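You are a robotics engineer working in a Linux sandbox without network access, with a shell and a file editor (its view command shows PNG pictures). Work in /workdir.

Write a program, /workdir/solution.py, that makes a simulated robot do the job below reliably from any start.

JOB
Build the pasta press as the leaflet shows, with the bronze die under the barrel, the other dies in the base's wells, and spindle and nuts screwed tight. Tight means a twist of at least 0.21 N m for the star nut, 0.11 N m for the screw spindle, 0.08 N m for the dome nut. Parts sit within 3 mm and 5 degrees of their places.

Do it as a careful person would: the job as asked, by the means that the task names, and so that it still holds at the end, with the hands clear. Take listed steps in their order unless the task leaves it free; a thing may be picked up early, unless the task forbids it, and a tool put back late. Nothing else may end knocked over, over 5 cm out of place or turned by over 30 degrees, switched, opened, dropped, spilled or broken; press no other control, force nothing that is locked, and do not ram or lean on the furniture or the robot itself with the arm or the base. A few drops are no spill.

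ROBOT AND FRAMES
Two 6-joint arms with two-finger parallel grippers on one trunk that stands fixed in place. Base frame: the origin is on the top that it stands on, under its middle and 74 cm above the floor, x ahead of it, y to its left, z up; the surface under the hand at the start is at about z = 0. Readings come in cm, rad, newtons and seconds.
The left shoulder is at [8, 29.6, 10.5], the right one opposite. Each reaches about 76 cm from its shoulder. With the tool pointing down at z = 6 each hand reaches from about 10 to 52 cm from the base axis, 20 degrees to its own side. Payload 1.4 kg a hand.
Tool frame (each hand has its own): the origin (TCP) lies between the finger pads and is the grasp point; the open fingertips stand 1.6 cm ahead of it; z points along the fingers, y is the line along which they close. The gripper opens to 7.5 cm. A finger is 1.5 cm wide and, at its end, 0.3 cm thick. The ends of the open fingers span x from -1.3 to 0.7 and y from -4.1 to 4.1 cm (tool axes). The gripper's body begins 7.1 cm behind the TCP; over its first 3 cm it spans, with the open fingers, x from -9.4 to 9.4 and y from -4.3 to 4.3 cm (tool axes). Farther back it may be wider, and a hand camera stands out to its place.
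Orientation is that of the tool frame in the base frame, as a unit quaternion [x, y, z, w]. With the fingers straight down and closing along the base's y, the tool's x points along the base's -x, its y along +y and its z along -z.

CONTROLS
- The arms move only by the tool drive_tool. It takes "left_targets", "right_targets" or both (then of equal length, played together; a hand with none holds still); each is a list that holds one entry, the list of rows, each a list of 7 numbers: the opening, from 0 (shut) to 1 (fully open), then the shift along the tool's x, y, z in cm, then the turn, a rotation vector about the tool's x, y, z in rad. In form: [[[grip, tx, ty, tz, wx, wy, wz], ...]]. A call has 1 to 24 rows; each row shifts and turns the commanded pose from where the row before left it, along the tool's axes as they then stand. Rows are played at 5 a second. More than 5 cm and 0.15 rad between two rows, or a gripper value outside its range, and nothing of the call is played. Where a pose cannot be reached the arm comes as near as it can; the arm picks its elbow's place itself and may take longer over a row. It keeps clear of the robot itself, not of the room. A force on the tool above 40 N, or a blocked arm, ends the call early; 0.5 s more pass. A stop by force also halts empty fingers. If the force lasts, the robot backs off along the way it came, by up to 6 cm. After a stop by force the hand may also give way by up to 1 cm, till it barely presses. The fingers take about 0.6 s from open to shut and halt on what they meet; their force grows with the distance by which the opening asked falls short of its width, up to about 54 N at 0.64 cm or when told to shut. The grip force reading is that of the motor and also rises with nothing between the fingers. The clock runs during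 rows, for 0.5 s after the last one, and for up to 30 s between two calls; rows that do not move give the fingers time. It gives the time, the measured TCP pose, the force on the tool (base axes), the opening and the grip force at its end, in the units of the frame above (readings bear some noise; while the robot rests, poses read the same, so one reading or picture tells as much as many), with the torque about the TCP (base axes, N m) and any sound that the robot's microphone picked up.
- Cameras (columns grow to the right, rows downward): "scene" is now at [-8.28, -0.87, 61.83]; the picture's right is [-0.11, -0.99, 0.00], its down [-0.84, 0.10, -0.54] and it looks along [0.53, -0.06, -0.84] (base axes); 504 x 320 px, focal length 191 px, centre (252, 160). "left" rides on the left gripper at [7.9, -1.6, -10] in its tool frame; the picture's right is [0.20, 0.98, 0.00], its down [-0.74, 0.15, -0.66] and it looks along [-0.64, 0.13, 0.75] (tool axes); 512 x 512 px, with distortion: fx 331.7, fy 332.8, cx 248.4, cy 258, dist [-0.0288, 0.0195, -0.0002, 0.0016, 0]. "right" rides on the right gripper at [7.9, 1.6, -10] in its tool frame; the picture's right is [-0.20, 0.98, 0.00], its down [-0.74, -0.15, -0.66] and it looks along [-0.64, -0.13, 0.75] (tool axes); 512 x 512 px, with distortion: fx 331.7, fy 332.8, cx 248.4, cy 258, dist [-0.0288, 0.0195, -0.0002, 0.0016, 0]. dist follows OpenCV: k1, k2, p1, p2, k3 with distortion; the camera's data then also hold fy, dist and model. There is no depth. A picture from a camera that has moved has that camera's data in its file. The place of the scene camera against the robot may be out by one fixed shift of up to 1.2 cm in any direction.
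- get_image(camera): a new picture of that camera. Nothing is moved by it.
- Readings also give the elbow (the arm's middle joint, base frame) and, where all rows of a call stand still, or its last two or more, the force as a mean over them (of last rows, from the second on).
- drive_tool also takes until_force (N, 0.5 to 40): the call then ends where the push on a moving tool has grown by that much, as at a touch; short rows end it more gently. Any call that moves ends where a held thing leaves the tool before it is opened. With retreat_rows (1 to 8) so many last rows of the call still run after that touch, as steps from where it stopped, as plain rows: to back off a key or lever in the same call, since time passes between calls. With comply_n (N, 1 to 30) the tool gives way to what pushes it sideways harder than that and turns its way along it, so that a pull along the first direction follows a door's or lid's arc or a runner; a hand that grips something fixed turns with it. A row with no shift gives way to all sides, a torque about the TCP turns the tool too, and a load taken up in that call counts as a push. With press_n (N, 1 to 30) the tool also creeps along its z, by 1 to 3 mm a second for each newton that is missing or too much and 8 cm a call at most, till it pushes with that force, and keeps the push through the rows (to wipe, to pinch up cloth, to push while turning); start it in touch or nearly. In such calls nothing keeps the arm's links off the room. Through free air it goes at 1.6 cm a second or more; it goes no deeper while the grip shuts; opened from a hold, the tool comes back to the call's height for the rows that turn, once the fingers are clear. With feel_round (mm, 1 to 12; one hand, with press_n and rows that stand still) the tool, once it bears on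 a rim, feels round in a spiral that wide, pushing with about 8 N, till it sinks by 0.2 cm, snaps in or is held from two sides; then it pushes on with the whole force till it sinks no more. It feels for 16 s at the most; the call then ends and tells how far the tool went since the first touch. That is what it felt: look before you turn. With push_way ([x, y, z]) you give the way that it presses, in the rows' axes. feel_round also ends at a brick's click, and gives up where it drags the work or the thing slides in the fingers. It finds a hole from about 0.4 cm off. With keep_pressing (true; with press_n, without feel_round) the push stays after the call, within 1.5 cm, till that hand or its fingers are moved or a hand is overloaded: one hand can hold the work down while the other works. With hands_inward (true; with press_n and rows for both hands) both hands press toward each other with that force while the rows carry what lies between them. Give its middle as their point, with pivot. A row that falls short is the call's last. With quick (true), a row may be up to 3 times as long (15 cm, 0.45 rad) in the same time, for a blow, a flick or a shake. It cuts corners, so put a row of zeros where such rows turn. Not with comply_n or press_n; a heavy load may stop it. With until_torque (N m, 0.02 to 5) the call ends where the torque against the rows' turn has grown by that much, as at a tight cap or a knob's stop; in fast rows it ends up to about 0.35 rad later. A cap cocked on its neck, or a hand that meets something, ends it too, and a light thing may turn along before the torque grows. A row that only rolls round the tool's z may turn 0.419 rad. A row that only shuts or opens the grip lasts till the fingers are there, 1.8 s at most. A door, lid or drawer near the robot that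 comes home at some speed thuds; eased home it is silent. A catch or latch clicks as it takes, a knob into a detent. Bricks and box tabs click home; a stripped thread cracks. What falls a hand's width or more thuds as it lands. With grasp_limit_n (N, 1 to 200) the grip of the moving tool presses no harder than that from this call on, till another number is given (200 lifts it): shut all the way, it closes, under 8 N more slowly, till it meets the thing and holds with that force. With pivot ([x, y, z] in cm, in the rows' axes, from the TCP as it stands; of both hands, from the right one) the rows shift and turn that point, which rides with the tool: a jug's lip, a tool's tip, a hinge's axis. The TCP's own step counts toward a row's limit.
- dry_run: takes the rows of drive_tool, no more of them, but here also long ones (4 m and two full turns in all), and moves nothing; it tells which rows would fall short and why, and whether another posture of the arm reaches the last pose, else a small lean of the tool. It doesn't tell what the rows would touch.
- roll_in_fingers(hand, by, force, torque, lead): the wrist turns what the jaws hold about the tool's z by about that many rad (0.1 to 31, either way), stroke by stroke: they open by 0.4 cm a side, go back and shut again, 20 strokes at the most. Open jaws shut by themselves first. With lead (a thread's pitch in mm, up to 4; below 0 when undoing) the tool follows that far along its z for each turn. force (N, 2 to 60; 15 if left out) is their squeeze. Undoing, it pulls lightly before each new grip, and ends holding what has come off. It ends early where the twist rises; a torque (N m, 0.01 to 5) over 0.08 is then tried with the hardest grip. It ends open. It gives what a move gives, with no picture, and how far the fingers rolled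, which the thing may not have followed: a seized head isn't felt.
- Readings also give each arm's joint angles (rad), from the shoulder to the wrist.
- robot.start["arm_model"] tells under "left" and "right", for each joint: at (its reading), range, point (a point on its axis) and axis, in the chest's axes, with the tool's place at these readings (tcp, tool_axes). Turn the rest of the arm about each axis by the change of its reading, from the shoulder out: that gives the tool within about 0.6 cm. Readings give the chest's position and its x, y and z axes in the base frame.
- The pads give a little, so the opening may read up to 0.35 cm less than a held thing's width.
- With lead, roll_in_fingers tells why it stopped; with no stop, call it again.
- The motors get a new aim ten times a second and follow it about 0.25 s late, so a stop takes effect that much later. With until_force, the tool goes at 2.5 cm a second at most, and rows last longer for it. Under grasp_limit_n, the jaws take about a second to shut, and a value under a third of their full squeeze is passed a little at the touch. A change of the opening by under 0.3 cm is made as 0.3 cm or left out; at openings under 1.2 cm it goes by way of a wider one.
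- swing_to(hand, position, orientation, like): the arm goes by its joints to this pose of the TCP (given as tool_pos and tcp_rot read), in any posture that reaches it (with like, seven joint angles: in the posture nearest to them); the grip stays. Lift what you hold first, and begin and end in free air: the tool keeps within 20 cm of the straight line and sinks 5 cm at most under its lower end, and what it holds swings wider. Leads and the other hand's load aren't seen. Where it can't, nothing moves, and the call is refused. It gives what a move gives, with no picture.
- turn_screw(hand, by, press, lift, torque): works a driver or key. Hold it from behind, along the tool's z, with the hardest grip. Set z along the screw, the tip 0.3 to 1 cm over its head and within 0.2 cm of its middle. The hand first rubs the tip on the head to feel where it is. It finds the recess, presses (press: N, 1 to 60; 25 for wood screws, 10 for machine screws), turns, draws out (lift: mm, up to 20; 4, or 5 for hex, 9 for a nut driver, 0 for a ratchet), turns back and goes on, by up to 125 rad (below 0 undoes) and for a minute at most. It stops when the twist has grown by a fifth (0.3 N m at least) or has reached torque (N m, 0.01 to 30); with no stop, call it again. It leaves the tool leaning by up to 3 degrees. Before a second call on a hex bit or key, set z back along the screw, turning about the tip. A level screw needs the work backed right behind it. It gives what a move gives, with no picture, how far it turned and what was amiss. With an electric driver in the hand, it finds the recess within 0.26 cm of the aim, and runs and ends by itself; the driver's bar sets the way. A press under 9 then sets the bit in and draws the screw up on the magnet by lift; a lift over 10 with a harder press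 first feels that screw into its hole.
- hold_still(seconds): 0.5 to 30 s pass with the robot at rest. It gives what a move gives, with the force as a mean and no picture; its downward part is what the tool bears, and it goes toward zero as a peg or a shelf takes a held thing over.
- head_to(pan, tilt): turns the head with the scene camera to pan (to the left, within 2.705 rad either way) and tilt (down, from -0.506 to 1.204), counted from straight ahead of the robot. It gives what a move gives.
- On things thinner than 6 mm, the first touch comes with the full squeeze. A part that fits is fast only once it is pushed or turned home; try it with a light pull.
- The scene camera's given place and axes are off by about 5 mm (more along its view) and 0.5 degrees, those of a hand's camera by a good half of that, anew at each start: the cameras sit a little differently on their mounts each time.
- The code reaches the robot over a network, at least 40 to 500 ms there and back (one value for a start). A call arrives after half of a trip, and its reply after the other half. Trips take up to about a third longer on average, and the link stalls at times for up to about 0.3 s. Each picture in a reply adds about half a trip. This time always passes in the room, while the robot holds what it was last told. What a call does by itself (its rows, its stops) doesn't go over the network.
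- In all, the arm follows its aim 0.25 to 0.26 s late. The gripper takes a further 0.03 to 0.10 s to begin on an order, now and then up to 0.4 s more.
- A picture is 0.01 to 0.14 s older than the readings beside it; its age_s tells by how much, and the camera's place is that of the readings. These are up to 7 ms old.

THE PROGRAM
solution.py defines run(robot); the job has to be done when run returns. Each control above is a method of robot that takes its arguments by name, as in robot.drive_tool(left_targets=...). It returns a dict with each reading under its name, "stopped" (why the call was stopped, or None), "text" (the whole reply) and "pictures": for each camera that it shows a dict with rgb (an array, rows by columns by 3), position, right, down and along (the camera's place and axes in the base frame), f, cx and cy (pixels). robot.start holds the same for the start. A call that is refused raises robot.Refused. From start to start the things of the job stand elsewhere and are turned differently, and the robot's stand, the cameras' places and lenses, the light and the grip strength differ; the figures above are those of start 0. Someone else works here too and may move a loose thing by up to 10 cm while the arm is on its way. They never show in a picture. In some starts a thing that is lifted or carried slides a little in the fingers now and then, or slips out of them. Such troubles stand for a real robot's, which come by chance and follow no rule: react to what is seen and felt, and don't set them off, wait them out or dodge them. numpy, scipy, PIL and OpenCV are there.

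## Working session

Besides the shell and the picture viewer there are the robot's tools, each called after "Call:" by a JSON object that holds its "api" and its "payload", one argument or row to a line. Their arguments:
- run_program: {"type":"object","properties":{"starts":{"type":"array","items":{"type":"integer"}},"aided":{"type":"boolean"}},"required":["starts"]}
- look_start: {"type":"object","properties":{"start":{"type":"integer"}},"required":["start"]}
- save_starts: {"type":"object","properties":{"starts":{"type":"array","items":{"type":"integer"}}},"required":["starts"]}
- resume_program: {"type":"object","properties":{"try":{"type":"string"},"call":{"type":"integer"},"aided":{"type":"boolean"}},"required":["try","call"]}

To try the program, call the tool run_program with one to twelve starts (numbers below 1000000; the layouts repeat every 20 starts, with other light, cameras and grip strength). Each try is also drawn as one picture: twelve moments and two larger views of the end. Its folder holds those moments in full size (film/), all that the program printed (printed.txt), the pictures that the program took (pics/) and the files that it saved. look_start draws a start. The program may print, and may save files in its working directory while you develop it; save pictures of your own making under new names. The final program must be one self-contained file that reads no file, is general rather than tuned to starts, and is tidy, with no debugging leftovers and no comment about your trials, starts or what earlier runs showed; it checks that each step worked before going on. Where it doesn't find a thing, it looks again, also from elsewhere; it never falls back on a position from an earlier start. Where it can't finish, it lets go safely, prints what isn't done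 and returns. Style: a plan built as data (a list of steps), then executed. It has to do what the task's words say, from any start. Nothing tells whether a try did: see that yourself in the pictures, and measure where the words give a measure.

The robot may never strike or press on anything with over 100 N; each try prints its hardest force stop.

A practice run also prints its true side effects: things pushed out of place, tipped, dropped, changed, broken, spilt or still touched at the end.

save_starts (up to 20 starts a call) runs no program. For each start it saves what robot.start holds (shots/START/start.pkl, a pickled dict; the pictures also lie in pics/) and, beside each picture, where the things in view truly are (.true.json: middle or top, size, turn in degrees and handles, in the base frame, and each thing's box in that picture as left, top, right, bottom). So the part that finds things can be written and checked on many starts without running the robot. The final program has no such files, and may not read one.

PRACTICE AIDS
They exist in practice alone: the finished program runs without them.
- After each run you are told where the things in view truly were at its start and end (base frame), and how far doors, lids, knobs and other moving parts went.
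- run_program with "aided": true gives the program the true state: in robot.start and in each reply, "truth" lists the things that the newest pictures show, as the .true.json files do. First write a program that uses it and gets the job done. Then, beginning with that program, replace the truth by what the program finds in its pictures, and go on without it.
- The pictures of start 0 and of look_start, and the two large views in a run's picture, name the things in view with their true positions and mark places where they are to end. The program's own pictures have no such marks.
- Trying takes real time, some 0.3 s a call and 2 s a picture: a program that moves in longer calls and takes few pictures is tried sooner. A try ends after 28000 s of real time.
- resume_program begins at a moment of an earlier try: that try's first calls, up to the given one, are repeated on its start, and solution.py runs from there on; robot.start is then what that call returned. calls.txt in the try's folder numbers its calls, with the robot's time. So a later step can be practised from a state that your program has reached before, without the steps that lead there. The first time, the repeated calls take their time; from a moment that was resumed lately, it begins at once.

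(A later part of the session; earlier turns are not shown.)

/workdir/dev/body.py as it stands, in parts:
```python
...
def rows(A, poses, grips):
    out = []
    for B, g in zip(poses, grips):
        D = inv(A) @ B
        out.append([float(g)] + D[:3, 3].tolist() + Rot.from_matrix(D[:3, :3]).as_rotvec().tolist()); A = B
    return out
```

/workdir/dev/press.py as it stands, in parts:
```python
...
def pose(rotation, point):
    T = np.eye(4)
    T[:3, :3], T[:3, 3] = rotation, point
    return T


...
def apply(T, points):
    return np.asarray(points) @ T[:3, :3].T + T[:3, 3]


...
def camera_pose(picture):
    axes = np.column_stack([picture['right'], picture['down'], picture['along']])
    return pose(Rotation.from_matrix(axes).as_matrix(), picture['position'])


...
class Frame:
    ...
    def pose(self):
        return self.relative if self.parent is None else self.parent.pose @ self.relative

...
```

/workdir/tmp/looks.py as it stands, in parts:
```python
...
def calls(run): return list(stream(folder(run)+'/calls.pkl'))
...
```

```bash
cd /workdir && awk '$1>=640' runs/027_start153/log.txt | grep -v "option\|sight" | cut -c1-170 | head -120
```

```text
 643 1475.4    turned 13 False 107.99 0.63 0.13 0.12
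 647 1489.0    turned 14 False 107.61 0.59 0.10 0.11
 651 1502.9    turned 15 False 107.78 0.55 0.06 0.14
 652 1502.9    look left base 0.48 d2.8; crosshead 0.00 d2.7; washer 0.37 d2.7; leaflet 0.94 d2.8; star nut 0.59 d3.0
 656 1517.5    turned 16 False 107.36 0.66 0.02 0.10
 660 1531.2    turned 17 False 107.73 0.63 -0.02 0.13
 664 1544.8    turned 18 False 107.18 0.59 -0.05 0.45
 667 1553.9 STOPPED stopped in row 5 (left hand): the torque grew by the amount asked; the commanded pose is now the measured one
 667 1553.9    turned 19 True 13.32 0.58 -0.06 -0.01
 668 1555.3    more 0.08 0.25 0.12
 669 1556.8    more 0.34 0.47 0.12
 670 1558.2    more 1.00 0.56 0.12
 671 1559.7    more 1.77 0.54 0.12
 672 1561.1    more 2.90 0.57 0.12
 674 1563.0    slack star nut 0.21 0.91
 674 1563.0    look left base 0.71 d4.7; crosshead 0.71 d4.7; barrel 0.34 d4.7; piston 0.26 d4.7; washer 0.31 d4.7; long pillar 0.41 d4.7; leaflet 0.91 d4.7; star nut 0.9
 674 1563.0 check [ 0.38 -0.19  0.02]
 674 1563.0 TRUE star nut [-19.41  28.39   0.  ] tilt 0 wanted [ 0.  -6.2 20.2]
 674 1563.0 SAVED 14 real 3859 cpu 170
 674 1563.0 STEP 14 star nut
 674 1563.0 grasp left 1.26 0.00 True
 678 1577.6    travel left [0.0 1.3 -1.2 mm -0.5 0.3 0.1 deg]
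 679 1577.6    look left star nut 0.86 d2.1
 682 1581.5    look left star nut 0.88 d0.5
 683 1584.9    approach [1.4  0.92 3.59]
 684 1587.5    approach [1.41 0.52 3.3 ]
 685 1590.2    approach [1.62 0.02 2.81]
 686 1591.4 gripped 2.76 off [0.4 -1.6 -2.6 mm 0.3 0.1 0.1 deg]
 690 1610.6    travel left [6.6 0.4 -7.7 mm 0.1 0.9 -0.3 deg]
 691 1610.6    look left base 0.89 d4.9; star nut 0.74 d0.7
 694 1616.3     truth star nut [27.5 -8.7  1.9] -> [27.6 -8.7  1. ] tilt 0
 695 1616.3    look left base 0.97 d1.7; star nut 0.78 d4.0
 695 1616.3 grasp left 1.03 40.00 False
 697 1627.7    travel left [-8.2 3.6 -6.4 mm -0.8 -0.5 0.9 deg]
 698 1627.7    look left leaflet 0.99 d0.9; star nut 0.77 d2.0
 701 1631.7    look left leaflet 1.00 d0.6; star nut 0.86 d1.0
 702 1635.1    approach [5.45 0.21 9.22]
 703 1637.8    approach [1.21 0.72 1.34]
 704 1640.5    approach [ 1.   -0.7   2.63]
 705 1641.7 gripped 2.76 off [-2.6 0.3 -1.1 mm -0.3 -0.1 0.0 deg]
 708 1651.6    travel left [-8.3 0.2 -7.6 mm -0.2 -1.1 -0.3 deg]
 710 1662.2    travel right [-2.4 1.1 3.8 mm 0.0 -0.4 0.0 deg]
 711 1662.2    look left rack 0.93 d0.5; crosshead 0.86 d0.8; washer 0.73 d1.2; star nut 0.91 d2.4
 712 1662.2    look right base 0.83 d1.9; crosshead 0.90 d1.9; barrel 0.87 d1.9; piston 0.72 d1.9; washer 0.90 d2.0; long pillar 1.00 d1.9; star nut 0.76 d1.8
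 713 1667.0    approach [ 0.41  0.6  11.27]
 714 1669.6    approach [-0.23  0.24  3.08]
 715 1672.3    approach [ 0.18 -0.15  1.38]
 716 1672.3    look left rack 0.94 d0.4; crosshead 0.80 d0.3; washer 0.71 d0.3; long pillar 1.00 d0.3; star nut 0.91 d0.3
 717 1672.3    look right crosshead 0.88 d0.3; barrel 0.87 d0.3; piston 0.59 d0.3; washer 0.94 d0.3; long pillar 1.00 d0.3; star nut 0.83 d0.3
 717 1672.3 miss [-1.0 0.7 1.6 mm -0.0 -0.0 0.5 deg] sd [0.3 0.3 0.2 mm 0.3 0.3 0.5 deg]
 718 1676.9    approach [ 0.44 -0.06  0.67]
 719 1676.9    look left rack 0.92 d0.1; crosshead 0.80 d0.1; washer 0.76 d0.2; long pillar 1.00 d0.1; star nut 0.92 d0.2
 720 1676.9    look right crosshead 0.87 d0.2; barrel 0.86 d0.2; piston 0.60 d0.2; washer 0.93 d0.2; long pillar 1.00 d0.2; star nut 0.83 d0.2
 720 1676.9 miss [-1.0 1.0 1.0 mm 0.0 0.1 -0.0 deg] sd [0.3 0.2 0.2 mm 0.3 0.2 0.4 deg]
 721 1681.2    approach [-0.45  0.31  0.53]
 722 1681.2    look left rack 0.91 d0.1; crosshead 0.79 d0.1; washer 0.77 d0.1; long pillar 1.00 d0.1; star nut 0.92 d0.1
 723 1681.2    look right crosshead 0.85 d0.2; barrel 0.86 d0.2; piston 0.65 d0.2; washer 0.95 d0.1; long pillar 1.00 d0.2; star nut 0.84 d0.3
 723 1681.2 miss [-0.7 -0.0 0.6 mm -0.2 -0.1 -0.0 deg] sd [0.3 0.2 0.2 mm 0.2 0.2 0.4 deg]
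 724 1685.4 in 0.27
 725 1685.4    look left rack 0.89 d0.2; crosshead 0.78 d0.2; barrel 0.97 d0.2; washer 0.76 d0.3; long pillar 1.00 d0.2; star nut 0.91 d0.9
 726 1685.4    look right crosshead 0.87 d0.0; barrel 0.86 d0.0; piston 0.59 d0.1; washer 0.89 d0.1; long pillar 1.00 d0.1; star nut 0.78 d0.9
 726 1685.4 seen [-0.2 -0.2 2.9 mm 0.1 -0.1 -0.4 deg]
 727 1688.6 down [0.6 -0.8 0.8 mm 0.1 -0.1 -0.2 deg]
 730 1694.5    look left crosshead 0.86 d0.8; barrel 0.86 d0.7; piston 0.69 d0.7; washer 0.81 d0.8; long pillar 1.00 d0.8; star nut 0.84 d1.1
 731 1694.5    look right crosshead 0.87 d0.0; barrel 0.85 d0.0; piston 0.64 d0.0; washer 0.91 d0.0; long pillar 1.00 d0.0; star nut 0.74 d0.3
 731 1694.5 started [0.01 0.77 0.  ]
 731 1694.5 stroke left 50.00 114.27
 733 1705.3    travel left [-9.3 0.0 -7.2 mm -0.2 -1.3 -0.5 deg]
 734 1705.3    look left rack 0.91 d1.0; crosshead 0.80 d1.0; washer 0.80 d1.0; long pillar 1.00 d1.0; star nut 0.80 d1.0
 737 1712.7    turned 0 False 111.18 0.66 0.66 0.08
 740 1722.4    turned 1 False 111.96 0.62 0.62 0.09
 743 1731.9    turned 2 False 112.21 0.58 0.58 0.14
 746 1741.4    turned 3 False 112.28 0.54 0.54 0.08
 747 1741.4    look left crosshead 0.82 d0.9; barrel 0.84 d0.9; washer 0.73 d0.9; long pillar 1.00 d0.9; star nut 0.71 d1.6
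 750 1752.0    turned 4 False 113.19 0.56 0.51 0.11
 753 1761.5    turned 5 False 112.97 0.52 0.47 0.09
 756 1770.5    turned 6 False 112.86 0.48 0.43 0.12
 759 1780.6    turned 7 False 113.10 0.44 0.39 0.13
 760 1780.6    look left crosshead 0.77 d0.9; barrel 0.87 d0.9; washer 0.80 d0.9; long pillar 1.00 d0.9; star nut 0.82 d1.3
 763 1791.0    turned 8 False 112.64 0.42 0.35 0.09
 766 1800.5    turned 9 False 112.37 0.38 0.31 0.09
 769 1809.5    turned 10 False 112.31 0.34 0.27 0.11
 772 1818.5    turned 11 False 112.71 0.30 0.23 0.11
 773 1818.5    slack star nut 0.70 0.77
 773 1818.5    look left crosshead 0.79 d0.8; barrel 0.85 d0.8; washer 0.70 d0.8; long pillar 0.98 d0.8; star nut 0.77 d2.1
 776 1828.5     truth star nut [34.2 15.3 21.9] -> [34.2 15.3 21.4] tilt 0
 776 1828.5    turned 12 False 113.20 0.22 0.19 -0.01
 780 1842.3    turned 13 False 113.88 0.18 0.15 0.11
 784 1856.2    turned 14 False 113.72 0.14 0.11 0.12
 788 1869.8    turned 15 False 113.65 0.11 0.07 0.14
 789 1869.8    look left die plate 0.97 d0.6; crosshead 0.85 d0.6; barrel 0.84 d0.6; washer 0.58 d0.6; long pillar 0.98 d0.6; star nut 0.72 d1.6
 793 1884.9    turned 16 False 113.99 0.09 0.03 0.09
 797 1898.6    turned 17 False 113.62 0.05 -0.01 0.11
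 801 1912.2    turned 18 False 113.90 0.01 -0.05 0.16
 805 1926.4    turned 19 False 113.76 0 -0.08 0.46
 806 1926.4    look left die plate 0.94 d1.2; crosshead 0.89 d1.2; barrel 0.85 d1.2; washer 0.71 d1.3; long pillar 1.00 d1.2; star nut 0.68 d1.6
 809 1935.6 STOPPED stopped in row 3 (left hand): the torque grew by the amount asked; the commanded pose is now the measured one
 809 1935.6    turned 20 True 3.48 0.04 -0.09 -0.43
 810 1937.0    more -0.33 0.10 0.11
 811 1938.5    more -0.12 0.32 0.11
 812 1940.0    more 1.32 0.41 0.11
 813 1941.4    more 2.43 0.42 0.11
 814 1942.9    more 3.73 0.56 0.11
 816 1944.7    look left rack 0.92 d0.8; crosshead 0.89 d0.8; barrel 0.89 d0.8; washer 0.87 d0.8; long pillar 1.00 d0.8; star nut 0.77 d0.5
 816 1944.7 check [0.   0.05 0.02]
 816 1944.7 TRUE star nut [ 0.01  6.15 20.2 ] tilt 0 wanted [ 0.   6.2 20.2]
 816 1944.7 SAVED 15 real 5558 cpu 188
 816 1944.7 STEP 15 spindle
```

```bash
cd /workdir/tmp && cat > t2.py <<'E'
from looks import *
C=calls(sys.argv[1]); a,b=int(sys.argv[2]),int(sys.argv[3]); t=0
for nm,kw,r,n in C[1:]:
    dt=r.get('t',t)-t; t=r.get('t',t); rows=(kw.get('left_targets') or kw.get('right_targets') or [[]])[0]
    h='left' if 'left_targets' in kw else 'right'
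    if a<=n<=b: print(n,nm,len(rows),rows and round(rows[-1][0],2),{k:v for k,v in kw.items() if 'targets' not in k},'sim %.1f real %.1f'%(dt,r['real']),r.get(h+'_grip_width'),r.get(h+'_grip_force'),r.get(h+'_force'),r.get(h+'_wrist_torque'))
E
python3 t2.py 027_start153 762 816
```

```text
762 drive_tool 1 0.0 {} sim 1.6 real 5.9 3.04 59.3 [0.7, -3.9, 2.4] [0.08, -0.01, 0.1]
763 drive_tool 11 0.0 {'quick': np.True_, 'until_torque': 0.45999999999999996} sim 3.0 real 19.9 2.8 59.3 [-3.6, -4.4, -3.4] [0.5, 0.07, 0.07]
764 drive_tool 17 0.63 {'quick': True} sim 5.4 real 20.3 4.68 0.0 [1.3, -4.6, 3.1] [0.07, -0.04, 0.05]
765 drive_tool 1 0.0 {} sim 1.0 real 3.8 3.04 59.0 [1.3, -5.2, 3.9] [0.11, -0.01, 0.05]
766 drive_tool 11 0.0 {'quick': np.True_, 'until_torque': 0.45999999999999996} sim 3.1 real 19.2 2.8 58.6 [-4.8, -4.2, -3.5] [0.55, 0.14, 0.05]
767 drive_tool 17 0.63 {'quick': True} sim 4.9 real 22.4 4.68 0.0 [1.7, -3.9, 3.0] [0.07, -0.02, 0.04]
768 drive_tool 1 0.0 {} sim 1.0 real 2.1 3.12 58.9 [1.5, -5.0, 3.7] [0.11, 0.03, 0.01]
769 drive_tool 11 0.0 {'quick': np.True_, 'until_torque': 0.45999999999999996} sim 3.1 real 19.1 3.08 59.5 [-3.1, -2.7, -4.1] [0.12, 0.09, 0.09]
770 drive_tool 17 0.63 {'quick': True} sim 4.8 real 24.2 4.64 0.0 [1.3, -4.7, 3.2] [0.09, -0.02, 0.01]
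771 drive_tool 1 0.0 {} sim 1.1 real 3.6 3.16 59.5 [0.2, -3.8, 3.0] [0.08, -0.02, 0.01]
772 drive_tool 11 0.0 {'quick': np.True_, 'until_torque': 0.45999999999999996} sim 3.1 real 21.2 3.2 58.9 [-4.5, -3.2, -3.7] [0.33, -0.02, 0.08]
773 get_image 0 [] {'camera': 'left'} sim 0.0 real 4.3 None None None None
774 drive_tool 17 0.63 {'quick': True} sim 5.8 real 25.2 4.68 0.1 [1.6, -4.6, 3.2] [0.07, -0.03, 0.04]
775 drive_tool 1 0.0 {} sim 1.1 real 3.3 3.08 59.1 [-1.5, -1.8, 1.6] [-0.09, -0.17, -0.01]
776 drive_tool 11 0.0 {'quick': np.True_, 'until_torque': 0.45999999999999996} sim 3.1 real 25.2 3.04 58.0 [-5.2, -1.6, -4.3] [0.07, 0.01, -0.04]
777 drive_tool 17 0.63 {'quick': True} sim 4.9 real 24.8 4.68 0.0 [1.0, -4.9, 3.4] [0.05, -0.03, 0.1]
778 drive_tool 1 0.0 {} sim 1.1 real 2.4 3.16 59.1 [0.6, -4.9, 3.8] [0.21, -0.02, 0.04]
779 drive_tool 24 0.0 {'quick': np.False_, 'until_torque': 0.32999999999999996} sim 5.8 real 49.0 3.16 59.0 [-4.7, -2.0, -4.8] [0.28, 0.0, 0.12]
780 drive_tool 6 0.0 {'quick': np.False_, 'until_torque': 0.32999999999999996} sim 2.0 real 14.9 3.16 58.9 [-4.6, -3.1, -4.4] [0.33, -0.04, 0.08]
781 drive_tool 17 0.63 {'quick': True} sim 4.9 real 23.4 4.64 0.0 [0.5, -5.3, 4.4] [0.08, -0.04, 0.03]
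782 drive_tool 1 0.0 {} sim 1.2 real 6.6 3.08 59.1 [1.8, -5.3, 4.3] [0.18, 0.07, 0.11]
783 drive_tool 24 0.0 {'quick': np.False_, 'until_torque': 0.32999999999999996} sim 5.7 real 49.3 3.04 59.4 [-4.5, -1.9, -4.2] [0.12, -0.13, 0.11]
784 drive_tool 6 0.0 {'quick': np.False_, 'until_torque': 0.32999999999999996} sim 2.1 real 15.0 2.8 58.5 [-4.6, -2.9, -4.7] [0.36, 0.03, 0.08]
785 drive_tool 17 0.63 {'quick': True} sim 4.8 real 26.1 4.68 0.1 [0.9, -4.8, 3.6] [0.11, 0.02, 0.04]
786 drive_tool 1 0.0 {} sim 1.1 real 5.5 3.0 58.9 [1.4, -3.9, 3.7] [0.18, -0.04, 0.08]
787 drive_tool 24 0.0 {'quick': np.False_, 'until_torque': 0.32999999999999996} sim 5.7 real 49.6 2.8 59.1 [-4.1, -1.2, -4.4] [0.16, 0.07, 0.09]
788 drive_tool 6 0.0 {'quick': np.False_, 'until_torque': 0.32999999999999996} sim 2.0 real 19.8 2.8 58.9 [-4.7, -2.1, -4.6] [0.33, 0.06, 0.1]
789 get_image 0 [] {'camera': 'left'} sim 0.0 real 5.2 None None None None
790 drive_tool 17 0.63 {'quick': True} sim 5.9 real 35.0 4.68 0.1 [1.1, -4.4, 2.7] [0.1, -0.01, 0.07]
791 drive_tool 1 0.0 {} sim 1.5 real 7.4 3.16 59.2 [0.7, -4.9, 4.9] [0.08, 0.14, 0.02]
792 drive_tool 24 0.0 {'quick': np.False_, 'until_torque': 0.32999999999999996} sim 5.7 real 48.7 3.16 58.8 [-3.4, -1.9, -3.6] [0.22, 0.04, 0.08]
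793 drive_tool 6 0.0 {'quick': np.False_, 'until_torque': 0.32999999999999996} sim 2.0 real 17.7 3.16 58.6 [-4.9, -3.9, -4.2] [0.33, 0.0, 0.06]
794 drive_tool 17 0.63 {'quick': True} sim 4.9 real 22.2 4.68 0.1 [1.4, -4.8, 3.4] [0.09, -0.02, 0.03]
795 drive_tool 1 0.0 {} sim 1.1 real 2.6 3.08 58.4 [-0.4, -2.3, 2.0] [-0.08, -0.13, -0.03]
796 drive_tool 24 0.0 {'quick': np.False_, 'until_torque': 0.32999999999999996} sim 5.6 real 44.5 3.04 58.3 [-4.5, -2.7, -1.8] [0.06, 0.02, 0.1]
797 drive_tool 6 0.0 {'quick': np.False_, 'until_torque': 0.32999999999999996} sim 2.1 real 15.4 3.04 58.7 [-5.3, -1.7, -1.2] [0.13, -0.02, 0.08]
798 drive_tool 17 0.63 {'quick': True} sim 4.9 real 19.0 4.72 0.1 [1.7, -3.5, 4.3] [0.03, -0.01, 0.09]
799 drive_tool 1 0.0 {} sim 1.0 real 3.5 2.8 58.6 [0.4, -4.3, 3.6] [0.06, -0.01, 0.06]
800 drive_tool 24 0.0 {'quick': np.False_, 'until_torque': 0.32999999999999996} sim 5.7 real 41.5 2.8 58.7 [-4.0, -2.2, -3.9] [0.11, -0.07, 0.11]
801 drive_tool 6 0.0 {'quick': np.False_, 'until_torque': 0.32999999999999996} sim 2.0 real 13.7 2.8 59.1 [-5.0, -2.0, -3.6] [0.26, 0.01, 0.13]
802 drive_tool 17 0.63 {'quick': True} sim 4.9 real 24.0 4.68 0.1 [1.6, -4.2, 3.2] [0.07, 0.0, 0.02]
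803 drive_tool 1 0.0 {} sim 1.6 real 6.8 3.12 58.7 [1.6, -5.1, 4.3] [0.21, 0.03, 0.1]
804 drive_tool 24 0.0 {'quick': np.False_, 'until_torque': 0.32999999999999996} sim 5.7 real 35.3 3.12 59.3 [-3.0, -3.3, -4.1] [0.17, -0.06, 0.27]
805 drive_tool 6 0.0 {'quick': np.False_, 'until_torque': 0.32999999999999996} sim 2.0 real 9.6 3.12 58.6 [-7.4, -3.8, -6.2] [0.27, -0.33, 0.41]
806 get_image 0 [] {'camera': 'left'} sim 0.0 real 3.5 None None None None
807 drive_tool 17 0.63 {'quick': True} sim 6.2 real 18.6 4.72 0.0 [2.2, -4.3, 4.0] [0.06, -0.02, 0.07]
808 drive_tool 1 0.0 {} sim 1.5 real 2.7 3.16 58.9 [0.5, -3.3, 3.4] [0.01, 0.08, 0.1]
809 drive_tool 24 0.0 {'quick': np.False_, 'until_torque': 0.32999999999999996} sim 1.5 real 4.5 3.16 59.2 [-0.7, 4.7, 0.2] [-0.04, -0.08, -0.4]
810 drive_tool 3 0.0 {} sim 1.4 real 5.1 3.16 59.4 [1.2, -2.5, 0.0] [0.19, 0.06, 0.08]
811 drive_tool 3 0.0 {} sim 1.5 real 5.9 3.16 58.8 [1.1, -5.7, 2.3] [0.17, -0.15, 0.28]
812 drive_tool 3 0.0 {} sim 1.5 real 5.6 3.16 58.6 [0.3, -6.6, 2.6] [0.29, -0.11, 0.37]
813 drive_tool 3 0.0 {} sim 1.4 real 5.9 3.16 58.9 [1.1, -6.3, 2.7] [0.28, -0.13, 0.38]
814 drive_tool 3 0.0 {} sim 1.5 real 7.7 3.16 59.4 [1.9, -7.4, 3.8] [0.4, 0.23, 0.51]
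815 drive_tool 2 0.63 {} sim 1.8 real 3.8 4.68 0.2 [-0.5, -0.2, 0.8] [0.0, 0.06, 0.01]
816 get_image 0 [] {'camera': 'left'} sim 0.0 real 1.7 None None None None
```

```bash
cd /workdir/tmp && cat > lens.py <<'E'
from looks import *
np.set_printoptions(precision=3,suppress=True)
for run in ('027_start140','027_start142','027_start146','027_start153'):
    C=calls(run); st=C[0][2]
    for h in SIDES:
        def rd(r): return pose(Rotation.from_quat(r[h+'_tcp_rot']).as_matrix(),r[h+'_tool_pos'])
        L=np.array([7.88,1.63*SIDES[h],-10.]); T=rd(st); P=camera_pose(st['pictures'][h]); R0=T[:3,:3].T@P[:3,:3]
        b0=P[:3,3]-apply(T,L); B=[];A=[]; last=st
        for nm,kw,r,n in C[1:]:
            if h+'_tool_pos' in r: last=r
            if nm=='get_image' and kw['camera']==h:
                T=rd(last); P=camera_pose(r['pictures'][h]); B.append(P[:3,3]-apply(T,L)); A.append(Rotation.from_matrix(R0.T@T[:3,:3].T@P[:3,:3]).as_rotvec())
        B=np.array(B)*10;A=np.array(A)*1e3
        print(run,h,'start bias',b0*10,'median',np.median(B,0),'sd',B.std(0),'rot mean',A.mean(0),'sd',A.std(0))
print(st['left_tcp_rot'],st['left_tool_pos'],{k:v for k,v in st['pictures']['left'].items() if k!='rgb'})
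E
python3 lens.py
```

```text
027_start140 left start bias [0.691 0.826 0.547] median [0.998 0.602 0.713] sd [0.21  0.2   0.237] rot mean [1.469 0.102 2.877] sd [1.423 1.169 1.108]
027_start140 right start bias [1.333 0.191 0.983] median [1.315 0.519 1.03 ] sd [0.245 0.203 0.197] rot mean [ 0.22  -0.534  0.03 ] sd [1.005 1.534 1.256]
027_start142 left start bias [ 0.704 -1.33   1.151] median [ 0.759 -1.309  0.947] sd [0.341 0.357 0.24 ] rot mean [-1.262  1.742 -0.734] sd [1.826 2.392 2.04 ]
027_start142 right start bias [ 0.633 -1.709  1.583] median [ 0.639 -1.602  1.289] sd [0.319 0.323 0.356] rot mean [1.317 0.522 0.016] sd [1.728 2.272 1.947]
027_start146 left start bias [ 1.436 -0.987  1.052] median [ 1.36  -0.864  0.918] sd [0.274 0.353 0.284] rot mean [-0.821 -0.382 -1.595] sd [1.796 2.415 2.209]
027_start146 right start bias [ 1.434 -1.208  1.453] median [ 1.299 -1.304  1.299] sd [0.278 0.291 0.301] rot mean [0.514 0.113 1.484] sd [1.296 2.547 1.906]
027_start153 left start bias [0.467 0.952 0.71 ] median [0.668 1.176 0.823] sd [0.479 0.364 0.417] rot mean [ 0.41  -1.773 -0.285] sd [2.155 3.96  2.34 ]
027_start153 right start bias [1.164 1.349 1.328] median [0.966 1.229 1.113] sd [0.281 0.362 0.357] rot mean [-3.356 -0.652  1.142] sd [1.596 2.155 2.684]
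[-0.001, 1.0, -0.007, -0.003] [39.7, 29.41, 11.68] {'position': array([31.93, 28.  , 21.82]), 'right': array([-0.205,  0.979, -0.011]), 'down': array([0.742, 0.163, 0.65 ]), 'along': array([ 0.638,  0.125, -0.76 ]), 'f': 331.7, 'cx': 248.4, 'cy': 258.0, 'fy': 332.8, 'dist': array([-0.029,  0.019, -0.   ,  0.002,  0.   ]), 'model': 'radial', 'age_s': 0.037}
```

```bash
cd /workdir && grep -n "left the tool" runs/*/log.txt | cut -c1-200; n=$(grep "left the tool" runs/027_start142/log.txt | head -1 | awk '{print $1}'); awk -v n=$n '$1>=n-22 && $1<=n+14' runs/027_start142/log.txt | grep -v "option\|sight" | cut -c1-190; cd tmp; python3 t2.py 027_start142 $((n-16)) $((n+2)); cat slides.py
```

```text
runs/016_start101/log.txt:8:  26   73.2 STOPPED stopped in row 4 (left hand): the held thing left the tool; the commanded pose is now the measured one
runs/016_start101/log.txt:24:press.Trouble: the left arm stopped: stopped in row 4 (left hand): the held thing left the tool; the commanded pose is now the measured one
runs/027_start142/log.txt:673: 344  795.4 STOPPED stopped in row 9 (left hand): the held thing left the tool; the commanded pose is now the measured one
runs/027_start142/log.txt:674: 344  795.4 TROUBLE the left arm stopped in row 9 (left hand): the held thing left the tool; the commanded pose is now the measured one
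 322  737.6    approach [ 0.6  -0.29  0.12]
 323  737.6    slack white die 0.72 0.86
 323  737.6    look left base 0.66 d0.4; white die 0.86 d0.8
 324  737.6    look right base 0.82 d0.1; crosshead 0.91 d0.1; white die 0.76 d0.6
 324  737.6 miss [2.1 -0.9 1.3 mm 4.8 -1.2 0.1 deg] sd [0.3 0.4 0.3 mm 0.4 0.5 1.3 deg]
 325  740.7 in 0.32
 326  740.7    look left base 0.66 d0.3; white die 0.86 d0.4
 327  740.7    slack white die 0.58 0.81
 327  740.7    look right base 0.82 d0.0; crosshead 0.91 d0.0; white die 0.81 d3.2
 327  740.7 seen [0.2 -0.8 -0.4 mm -3.9 0.6 0.1 deg]
 327  740.7 down [0.2 -0.8 -3.4 mm -3.9 0.6 0.1 deg]
 329  744.2    look left base 0.64 d0.4; white die 0.89 d1.2
 330  744.2    slack white die 0.74 0.84
 330  744.2    look right base 0.82 d0.1; crosshead 0.90 d0.1; white die 0.84 d1.7
 330  744.2 check [ 0.09 -0.03  0.07]
 330  744.2 TRUE white die [-7.33  3.55  1.8 ] tilt 0 wanted [-7.5  3.6  1.8]
 330  744.2 SAVED 1 real 1224 cpu 137
 330  744.2 STEP 1 steel die
 330  744.2 grasp left 1.28 30.00 False
 332  756.0    travel left [-0.1 -0.1 -1.6 mm -0.0 0.0 0.1 deg]
 333  756.0    look left rack 0.87 d0.3; washer 0.69 d0.3; steel die 0.83 d1.4
 336  759.8    look left rack 0.81 d0.4; washer 0.80 d0.5; steel die 0.79 d0.6
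 337  763.1    approach [-0.34  1.07  1.71]
 338  765.7    approach [-0.84 -0.12 -0.5 ]
 339  767.5 gripped 4.64 off [0.5 0.3 0.3 mm 0.1 0.2 -0.1 deg]
 341  775.0    travel right [-0.4 1.9 -3.3 mm 0.1 -0.7 -0.2 deg]
 341  775.0 blocked
 342  782.9    travel left [4.5 -0.2 -0.0 mm -0.1 1.8 -0.2 deg]
 344  795.4 STOPPED stopped in row 9 (left hand): the held thing left the tool; the commanded pose is now the measured one
 344  795.4 TROUBLE the left arm stopped in row 9 (left hand): the held thing left the tool; the commanded pose is now the measured one
 344  795.4 SAVED 1 real 1294 cpu 146
 350  809.0    travel left [-0.3 0.1 0.1 mm -0.0 0.0 0.1 deg]
 351  809.0    look scene rack 0.84 d0.1; base 0.85 d0.1; die plate 0.91 d0.1; crosshead 0.94 d0.1; wheel 0.85 d0.2; barrel 0.93 d0.2; piston 0.89 d0.2; white die 0.83 d0.1; bronze die 1.00 
 351  809.0 search ['steel die'] [23.79  4.29  2.44]
 353  819.9    travel left [0.3 1.1 -1.4 mm -0.1 -0.1 -0.5 deg]
 354  819.9    look left base 0.76 d1.9; die plate 0.95 d2.0; crosshead 0.93 d1.9; piston 0.74 d2.1; white die 0.87 d1.8; bronze die 0.82 d1.9
 354  819.9 TRUE steel die [-7.38 -3.65  1.8 ] tilt 0 wanted [-7.5 -3.6  1.8]
 354  819.9 SAVED 2 real 1326 cpu 149
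 354  819.9 STEP 2 short pillar
 354  819.9 grasp left 0.39 62.00 False
 356  831.2    travel left [0.6 -0.7 -1.4 mm -0.2 0.3 0.1 deg]
 357  831.2    look left rack 1.00 d1.7; long pillar 0.98 d1.5; long pillar 0.99 d1.7; short pillar 0.91 d1.5
328 drive_tool 2 0.75 {} sim 3.5 real 2.9 5.63 0.1 [-0.6, 0.1, 0.4] [0.0, -0.03, -0.01]
329 get_image 0 [] {'camera': 'left'} sim 0.0 real 1.4 None None None None
330 get_image 0 [] {'camera': 'right'} sim 0.0 real 2.0 None None None None
331 drive_tool 24 0.85 {} sim 7.6 real 5.2 6.44 0.1 [-2.4, -0.3, -4.4] [-0.03, -0.07, -0.1]
332 drive_tool 17 0.85 {} sim 4.2 real 4.0 6.44 0.1 [-0.3, 0.3, 2.1] [0.01, 0.1, 0.0]
333 get_image 0 [] {'camera': 'left'} sim 0.0 real 1.8 None None None None
334 drive_tool 3 0.85 {} sim 2.0 real 2.0 6.44 0.1 [-0.7, 1.6, 3.0] [-0.01, 0.06, -0.05]
335 drive_tool 5 0.85 {} sim 1.8 real 1.8 6.44 0.1 [-1.1, 0.8, 2.6] [-0.07, 0.07, -0.09]
336 get_image 0 [] {'camera': 'left'} sim 0.0 real 1.5 None None None None
337 drive_tool 9 0.85 {} sim 3.3 real 2.2 6.44 0.0 [-0.5, -1.3, 2.9] [-0.02, 0.07, 0.1]
338 drive_tool 9 0.85 {} sim 2.6 real 1.6 6.44 0.1 [-0.5, -0.9, 3.4] [0.0, 0.06, 0.06]
339 drive_tool 2 0.0 {} sim 1.8 real 1.5 4.64 60.2 [-1.8, -1.9, 5.3] [-0.09, 0.07, 0.02]
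340 drive_tool 8 0.0 {} sim 2.4 real 3.6 4.64 60.4 [0.1, 0.4, -5.7] [0.04, -0.04, 0.01]
341 drive_tool 21 1.0 {} sim 5.1 real 8.0 7.5 0.2 [1.9, 1.6, -2.7] [0.0, -0.13, 0.02]
342 drive_tool 14 0.0 {} sim 7.9 real 9.2 4.64 59.7 [2.5, -1.1, -6.3] [0.11, -0.09, 0.11]
343 drive_tool 24 0.0 {} sim 9.4 real 14.5 4.62 59.2 [0.6, 1.0, 1.4] [0.04, 0.13, 0.01]
344 drive_tool 9 0.0 {} sim 3.1 real 4.6 0.0 41.2 [-0.1, 0.1, 0.5] [-0.02, 0.0, -0.03]
345 drive_tool 2 0.0 {} sim 1.1 real 1.2 0.0 41.0 [-0.9, 1.2, -0.4] [-0.03, 0.02, -0.03]
346 drive_tool 2 0.75 {} sim 1.6 real 1.3 5.63 0.1 [-0.5, 1.2, -0.9] [-0.02, -0.03, -0.01]
from looks import *
for run in sorted(glob.glob(f'/workdir/runs/{sys.argv[1]}*')):
    out=[]; hold={}
    st={}
    for n,cam,vp,w,sh in stream(run+'/looks.pkl'):
        for a in w.arms:
            if a.load: st.setdefault((w.inventory.index(a.load),a.load.name,a.name),[]).append((n,a.load.relative))
    for (i,name,h),L in st.items():
        k=KINDS[name]; n,rel=L[min(5,len(L)-1)]; T=inv(rel)@PAD; tilt=np.degrees(np.arccos(-T[2,2]))
        t0=min(k.tilts,key=lambda t:abs(t-tilt)); H=hold_for(k,t0,k.grips[0])@PAD; f=T[:2,2]/max(norm(T[:2,2]),1e-6)
        out.append(f'{name[:7]}{h[0]} dz{10*(T[2,3]-H[2,3]):.0f} fw{10*(T[:2,3]@f):.0f} t{tilt:.0f}')
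    print(run[-3:],'; '.join(out))
```

```bash
cd /workdir && head -12 runs/016_start101/log.txt | cut -c1-200; ls runs; for f in runs/*/calls.pkl; do echo $f; done | wc -l; cd tmp; python3 t2.py 016_start101 18 27 2>&1 | tail -12; python3 slides.py 027
```

```text
  16   51.8 STEP 0 white die
  16   51.8 direct left 1.49 20.00
  19   60.6    look left barrel 0.92 d1.8; bronze die 0.96 d2.7; white die 0.86 d2.0
  22   64.2    look left barrel 0.89 d0.7; bronze die 0.91 d0.7; white die 0.84 d0.6
  23   67.1    approach [-0.9 -0.5 -1.9 mm -0.0 -0.4 0.3 deg]
  24   69.6    approach [-1.9 -0.0 -3.4 mm -0.2 -0.5 0.2 deg]
  25   71.2 gripped 4.60 off [-2.0 -0.3 -3.3 mm -0.0 -0.5 0.2 deg]
  26   73.2 STOPPED stopped in row 4 (left hand): the held thing left the tool; the commanded pose is now the measured one
  26   73.2                                 ~~~~~~^^^^^^^^^
  File "/workdir/dev/press.py", line 1513, in do
    self.insert(step, *self.fetch(step))
                       ~~~~~~~~~~^^^^^^
002_start1
003_start1
004_start1
005_start1
005_start21
005_start41
006_start41
007_start41
008_start1
008_start13
008_start21
008_start40
008_start6
008_start9
009_start21
009_start6
010_start21
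011_start100
011_start101
011_start102
011_start103
011_start104
011_start105
011_start106
011_start107
011_start108
011_start109
012_start100
013_start101
013_start121
014_start101
015_start101
016_start101
017_start101
017_start102
017_start104
018_start101
019_start101
020_start101
021_start101
022_start101
023_start101
024_start101
025_start120
025_start126
025_start132
026_start130
026_start133
027_start140
027_start142
027_start146
027_start153
24
Traceback (most recent call last):
  File "/workdir/tmp/t2.py", line 6, in <module>
    if a<=n<=b: print(n,nm,len(rows),rows and round(rows[-1][0],2),{k:v for k,v in kw.items() if 'targets' not in k},'sim %.1f real %.1f'%(dt,r['real']),r.get(h+'_grip_width'),r.get(h+'_grip_force'),r.get(h+'_force'),r.get(h+'_wrist_torque'))
                                                                                                                                              ~^^^^^^^^
KeyError: 'real'
140 white dr dz-4 fw-0 t32; white dl dz-2 fw0 t22; steel dr dz-3 fw-2 t37
142 white dr dz-2 fw-3 t22; white dl dz-0 fw1 t17; short pl dz-1 fw2 t62; short pr dz1 fw-0 t62; die plal dz0 fw-1 t45; bronze r dz-0 fw-0 t21; barrell dz-1 fw1 t56; pistonl dz-1 fw-0 t36; long pil dz-1 fw2 t55; long pil dz-1 fw0 t54
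146 white dl dz-2 fw-1 t32; steel dl dz-0 fw-1 t32; short pl dz-1 fw1 t61; short pl dz-1 fw-1 t60; die plar dz1 fw-1 t43; bronze l dz-0 fw-2 t21
153 white dr dz-0 fw1 t32; steel dl dz-2 fw0 t32; short pl dz-0 fw1 t61; short pl dz1 fw-1 t20; short pr dz0 fw1 t62; die plal dz1 fw-0 t43; bronze l dz-0 fw0 t17; barrell dz6 fw-1 t56; pistonl dz2 fw-1 t30; long pil dz-1 fw1 t55; long pil dz0 fw-0 t55; crosshel dz0 fw-0 t35; washerl dz-1 fw-1 t36; washerl dz-0 fw-1 t36; star nul dz2 fw-3 t34; star nul dz3 fw-1 t41
```

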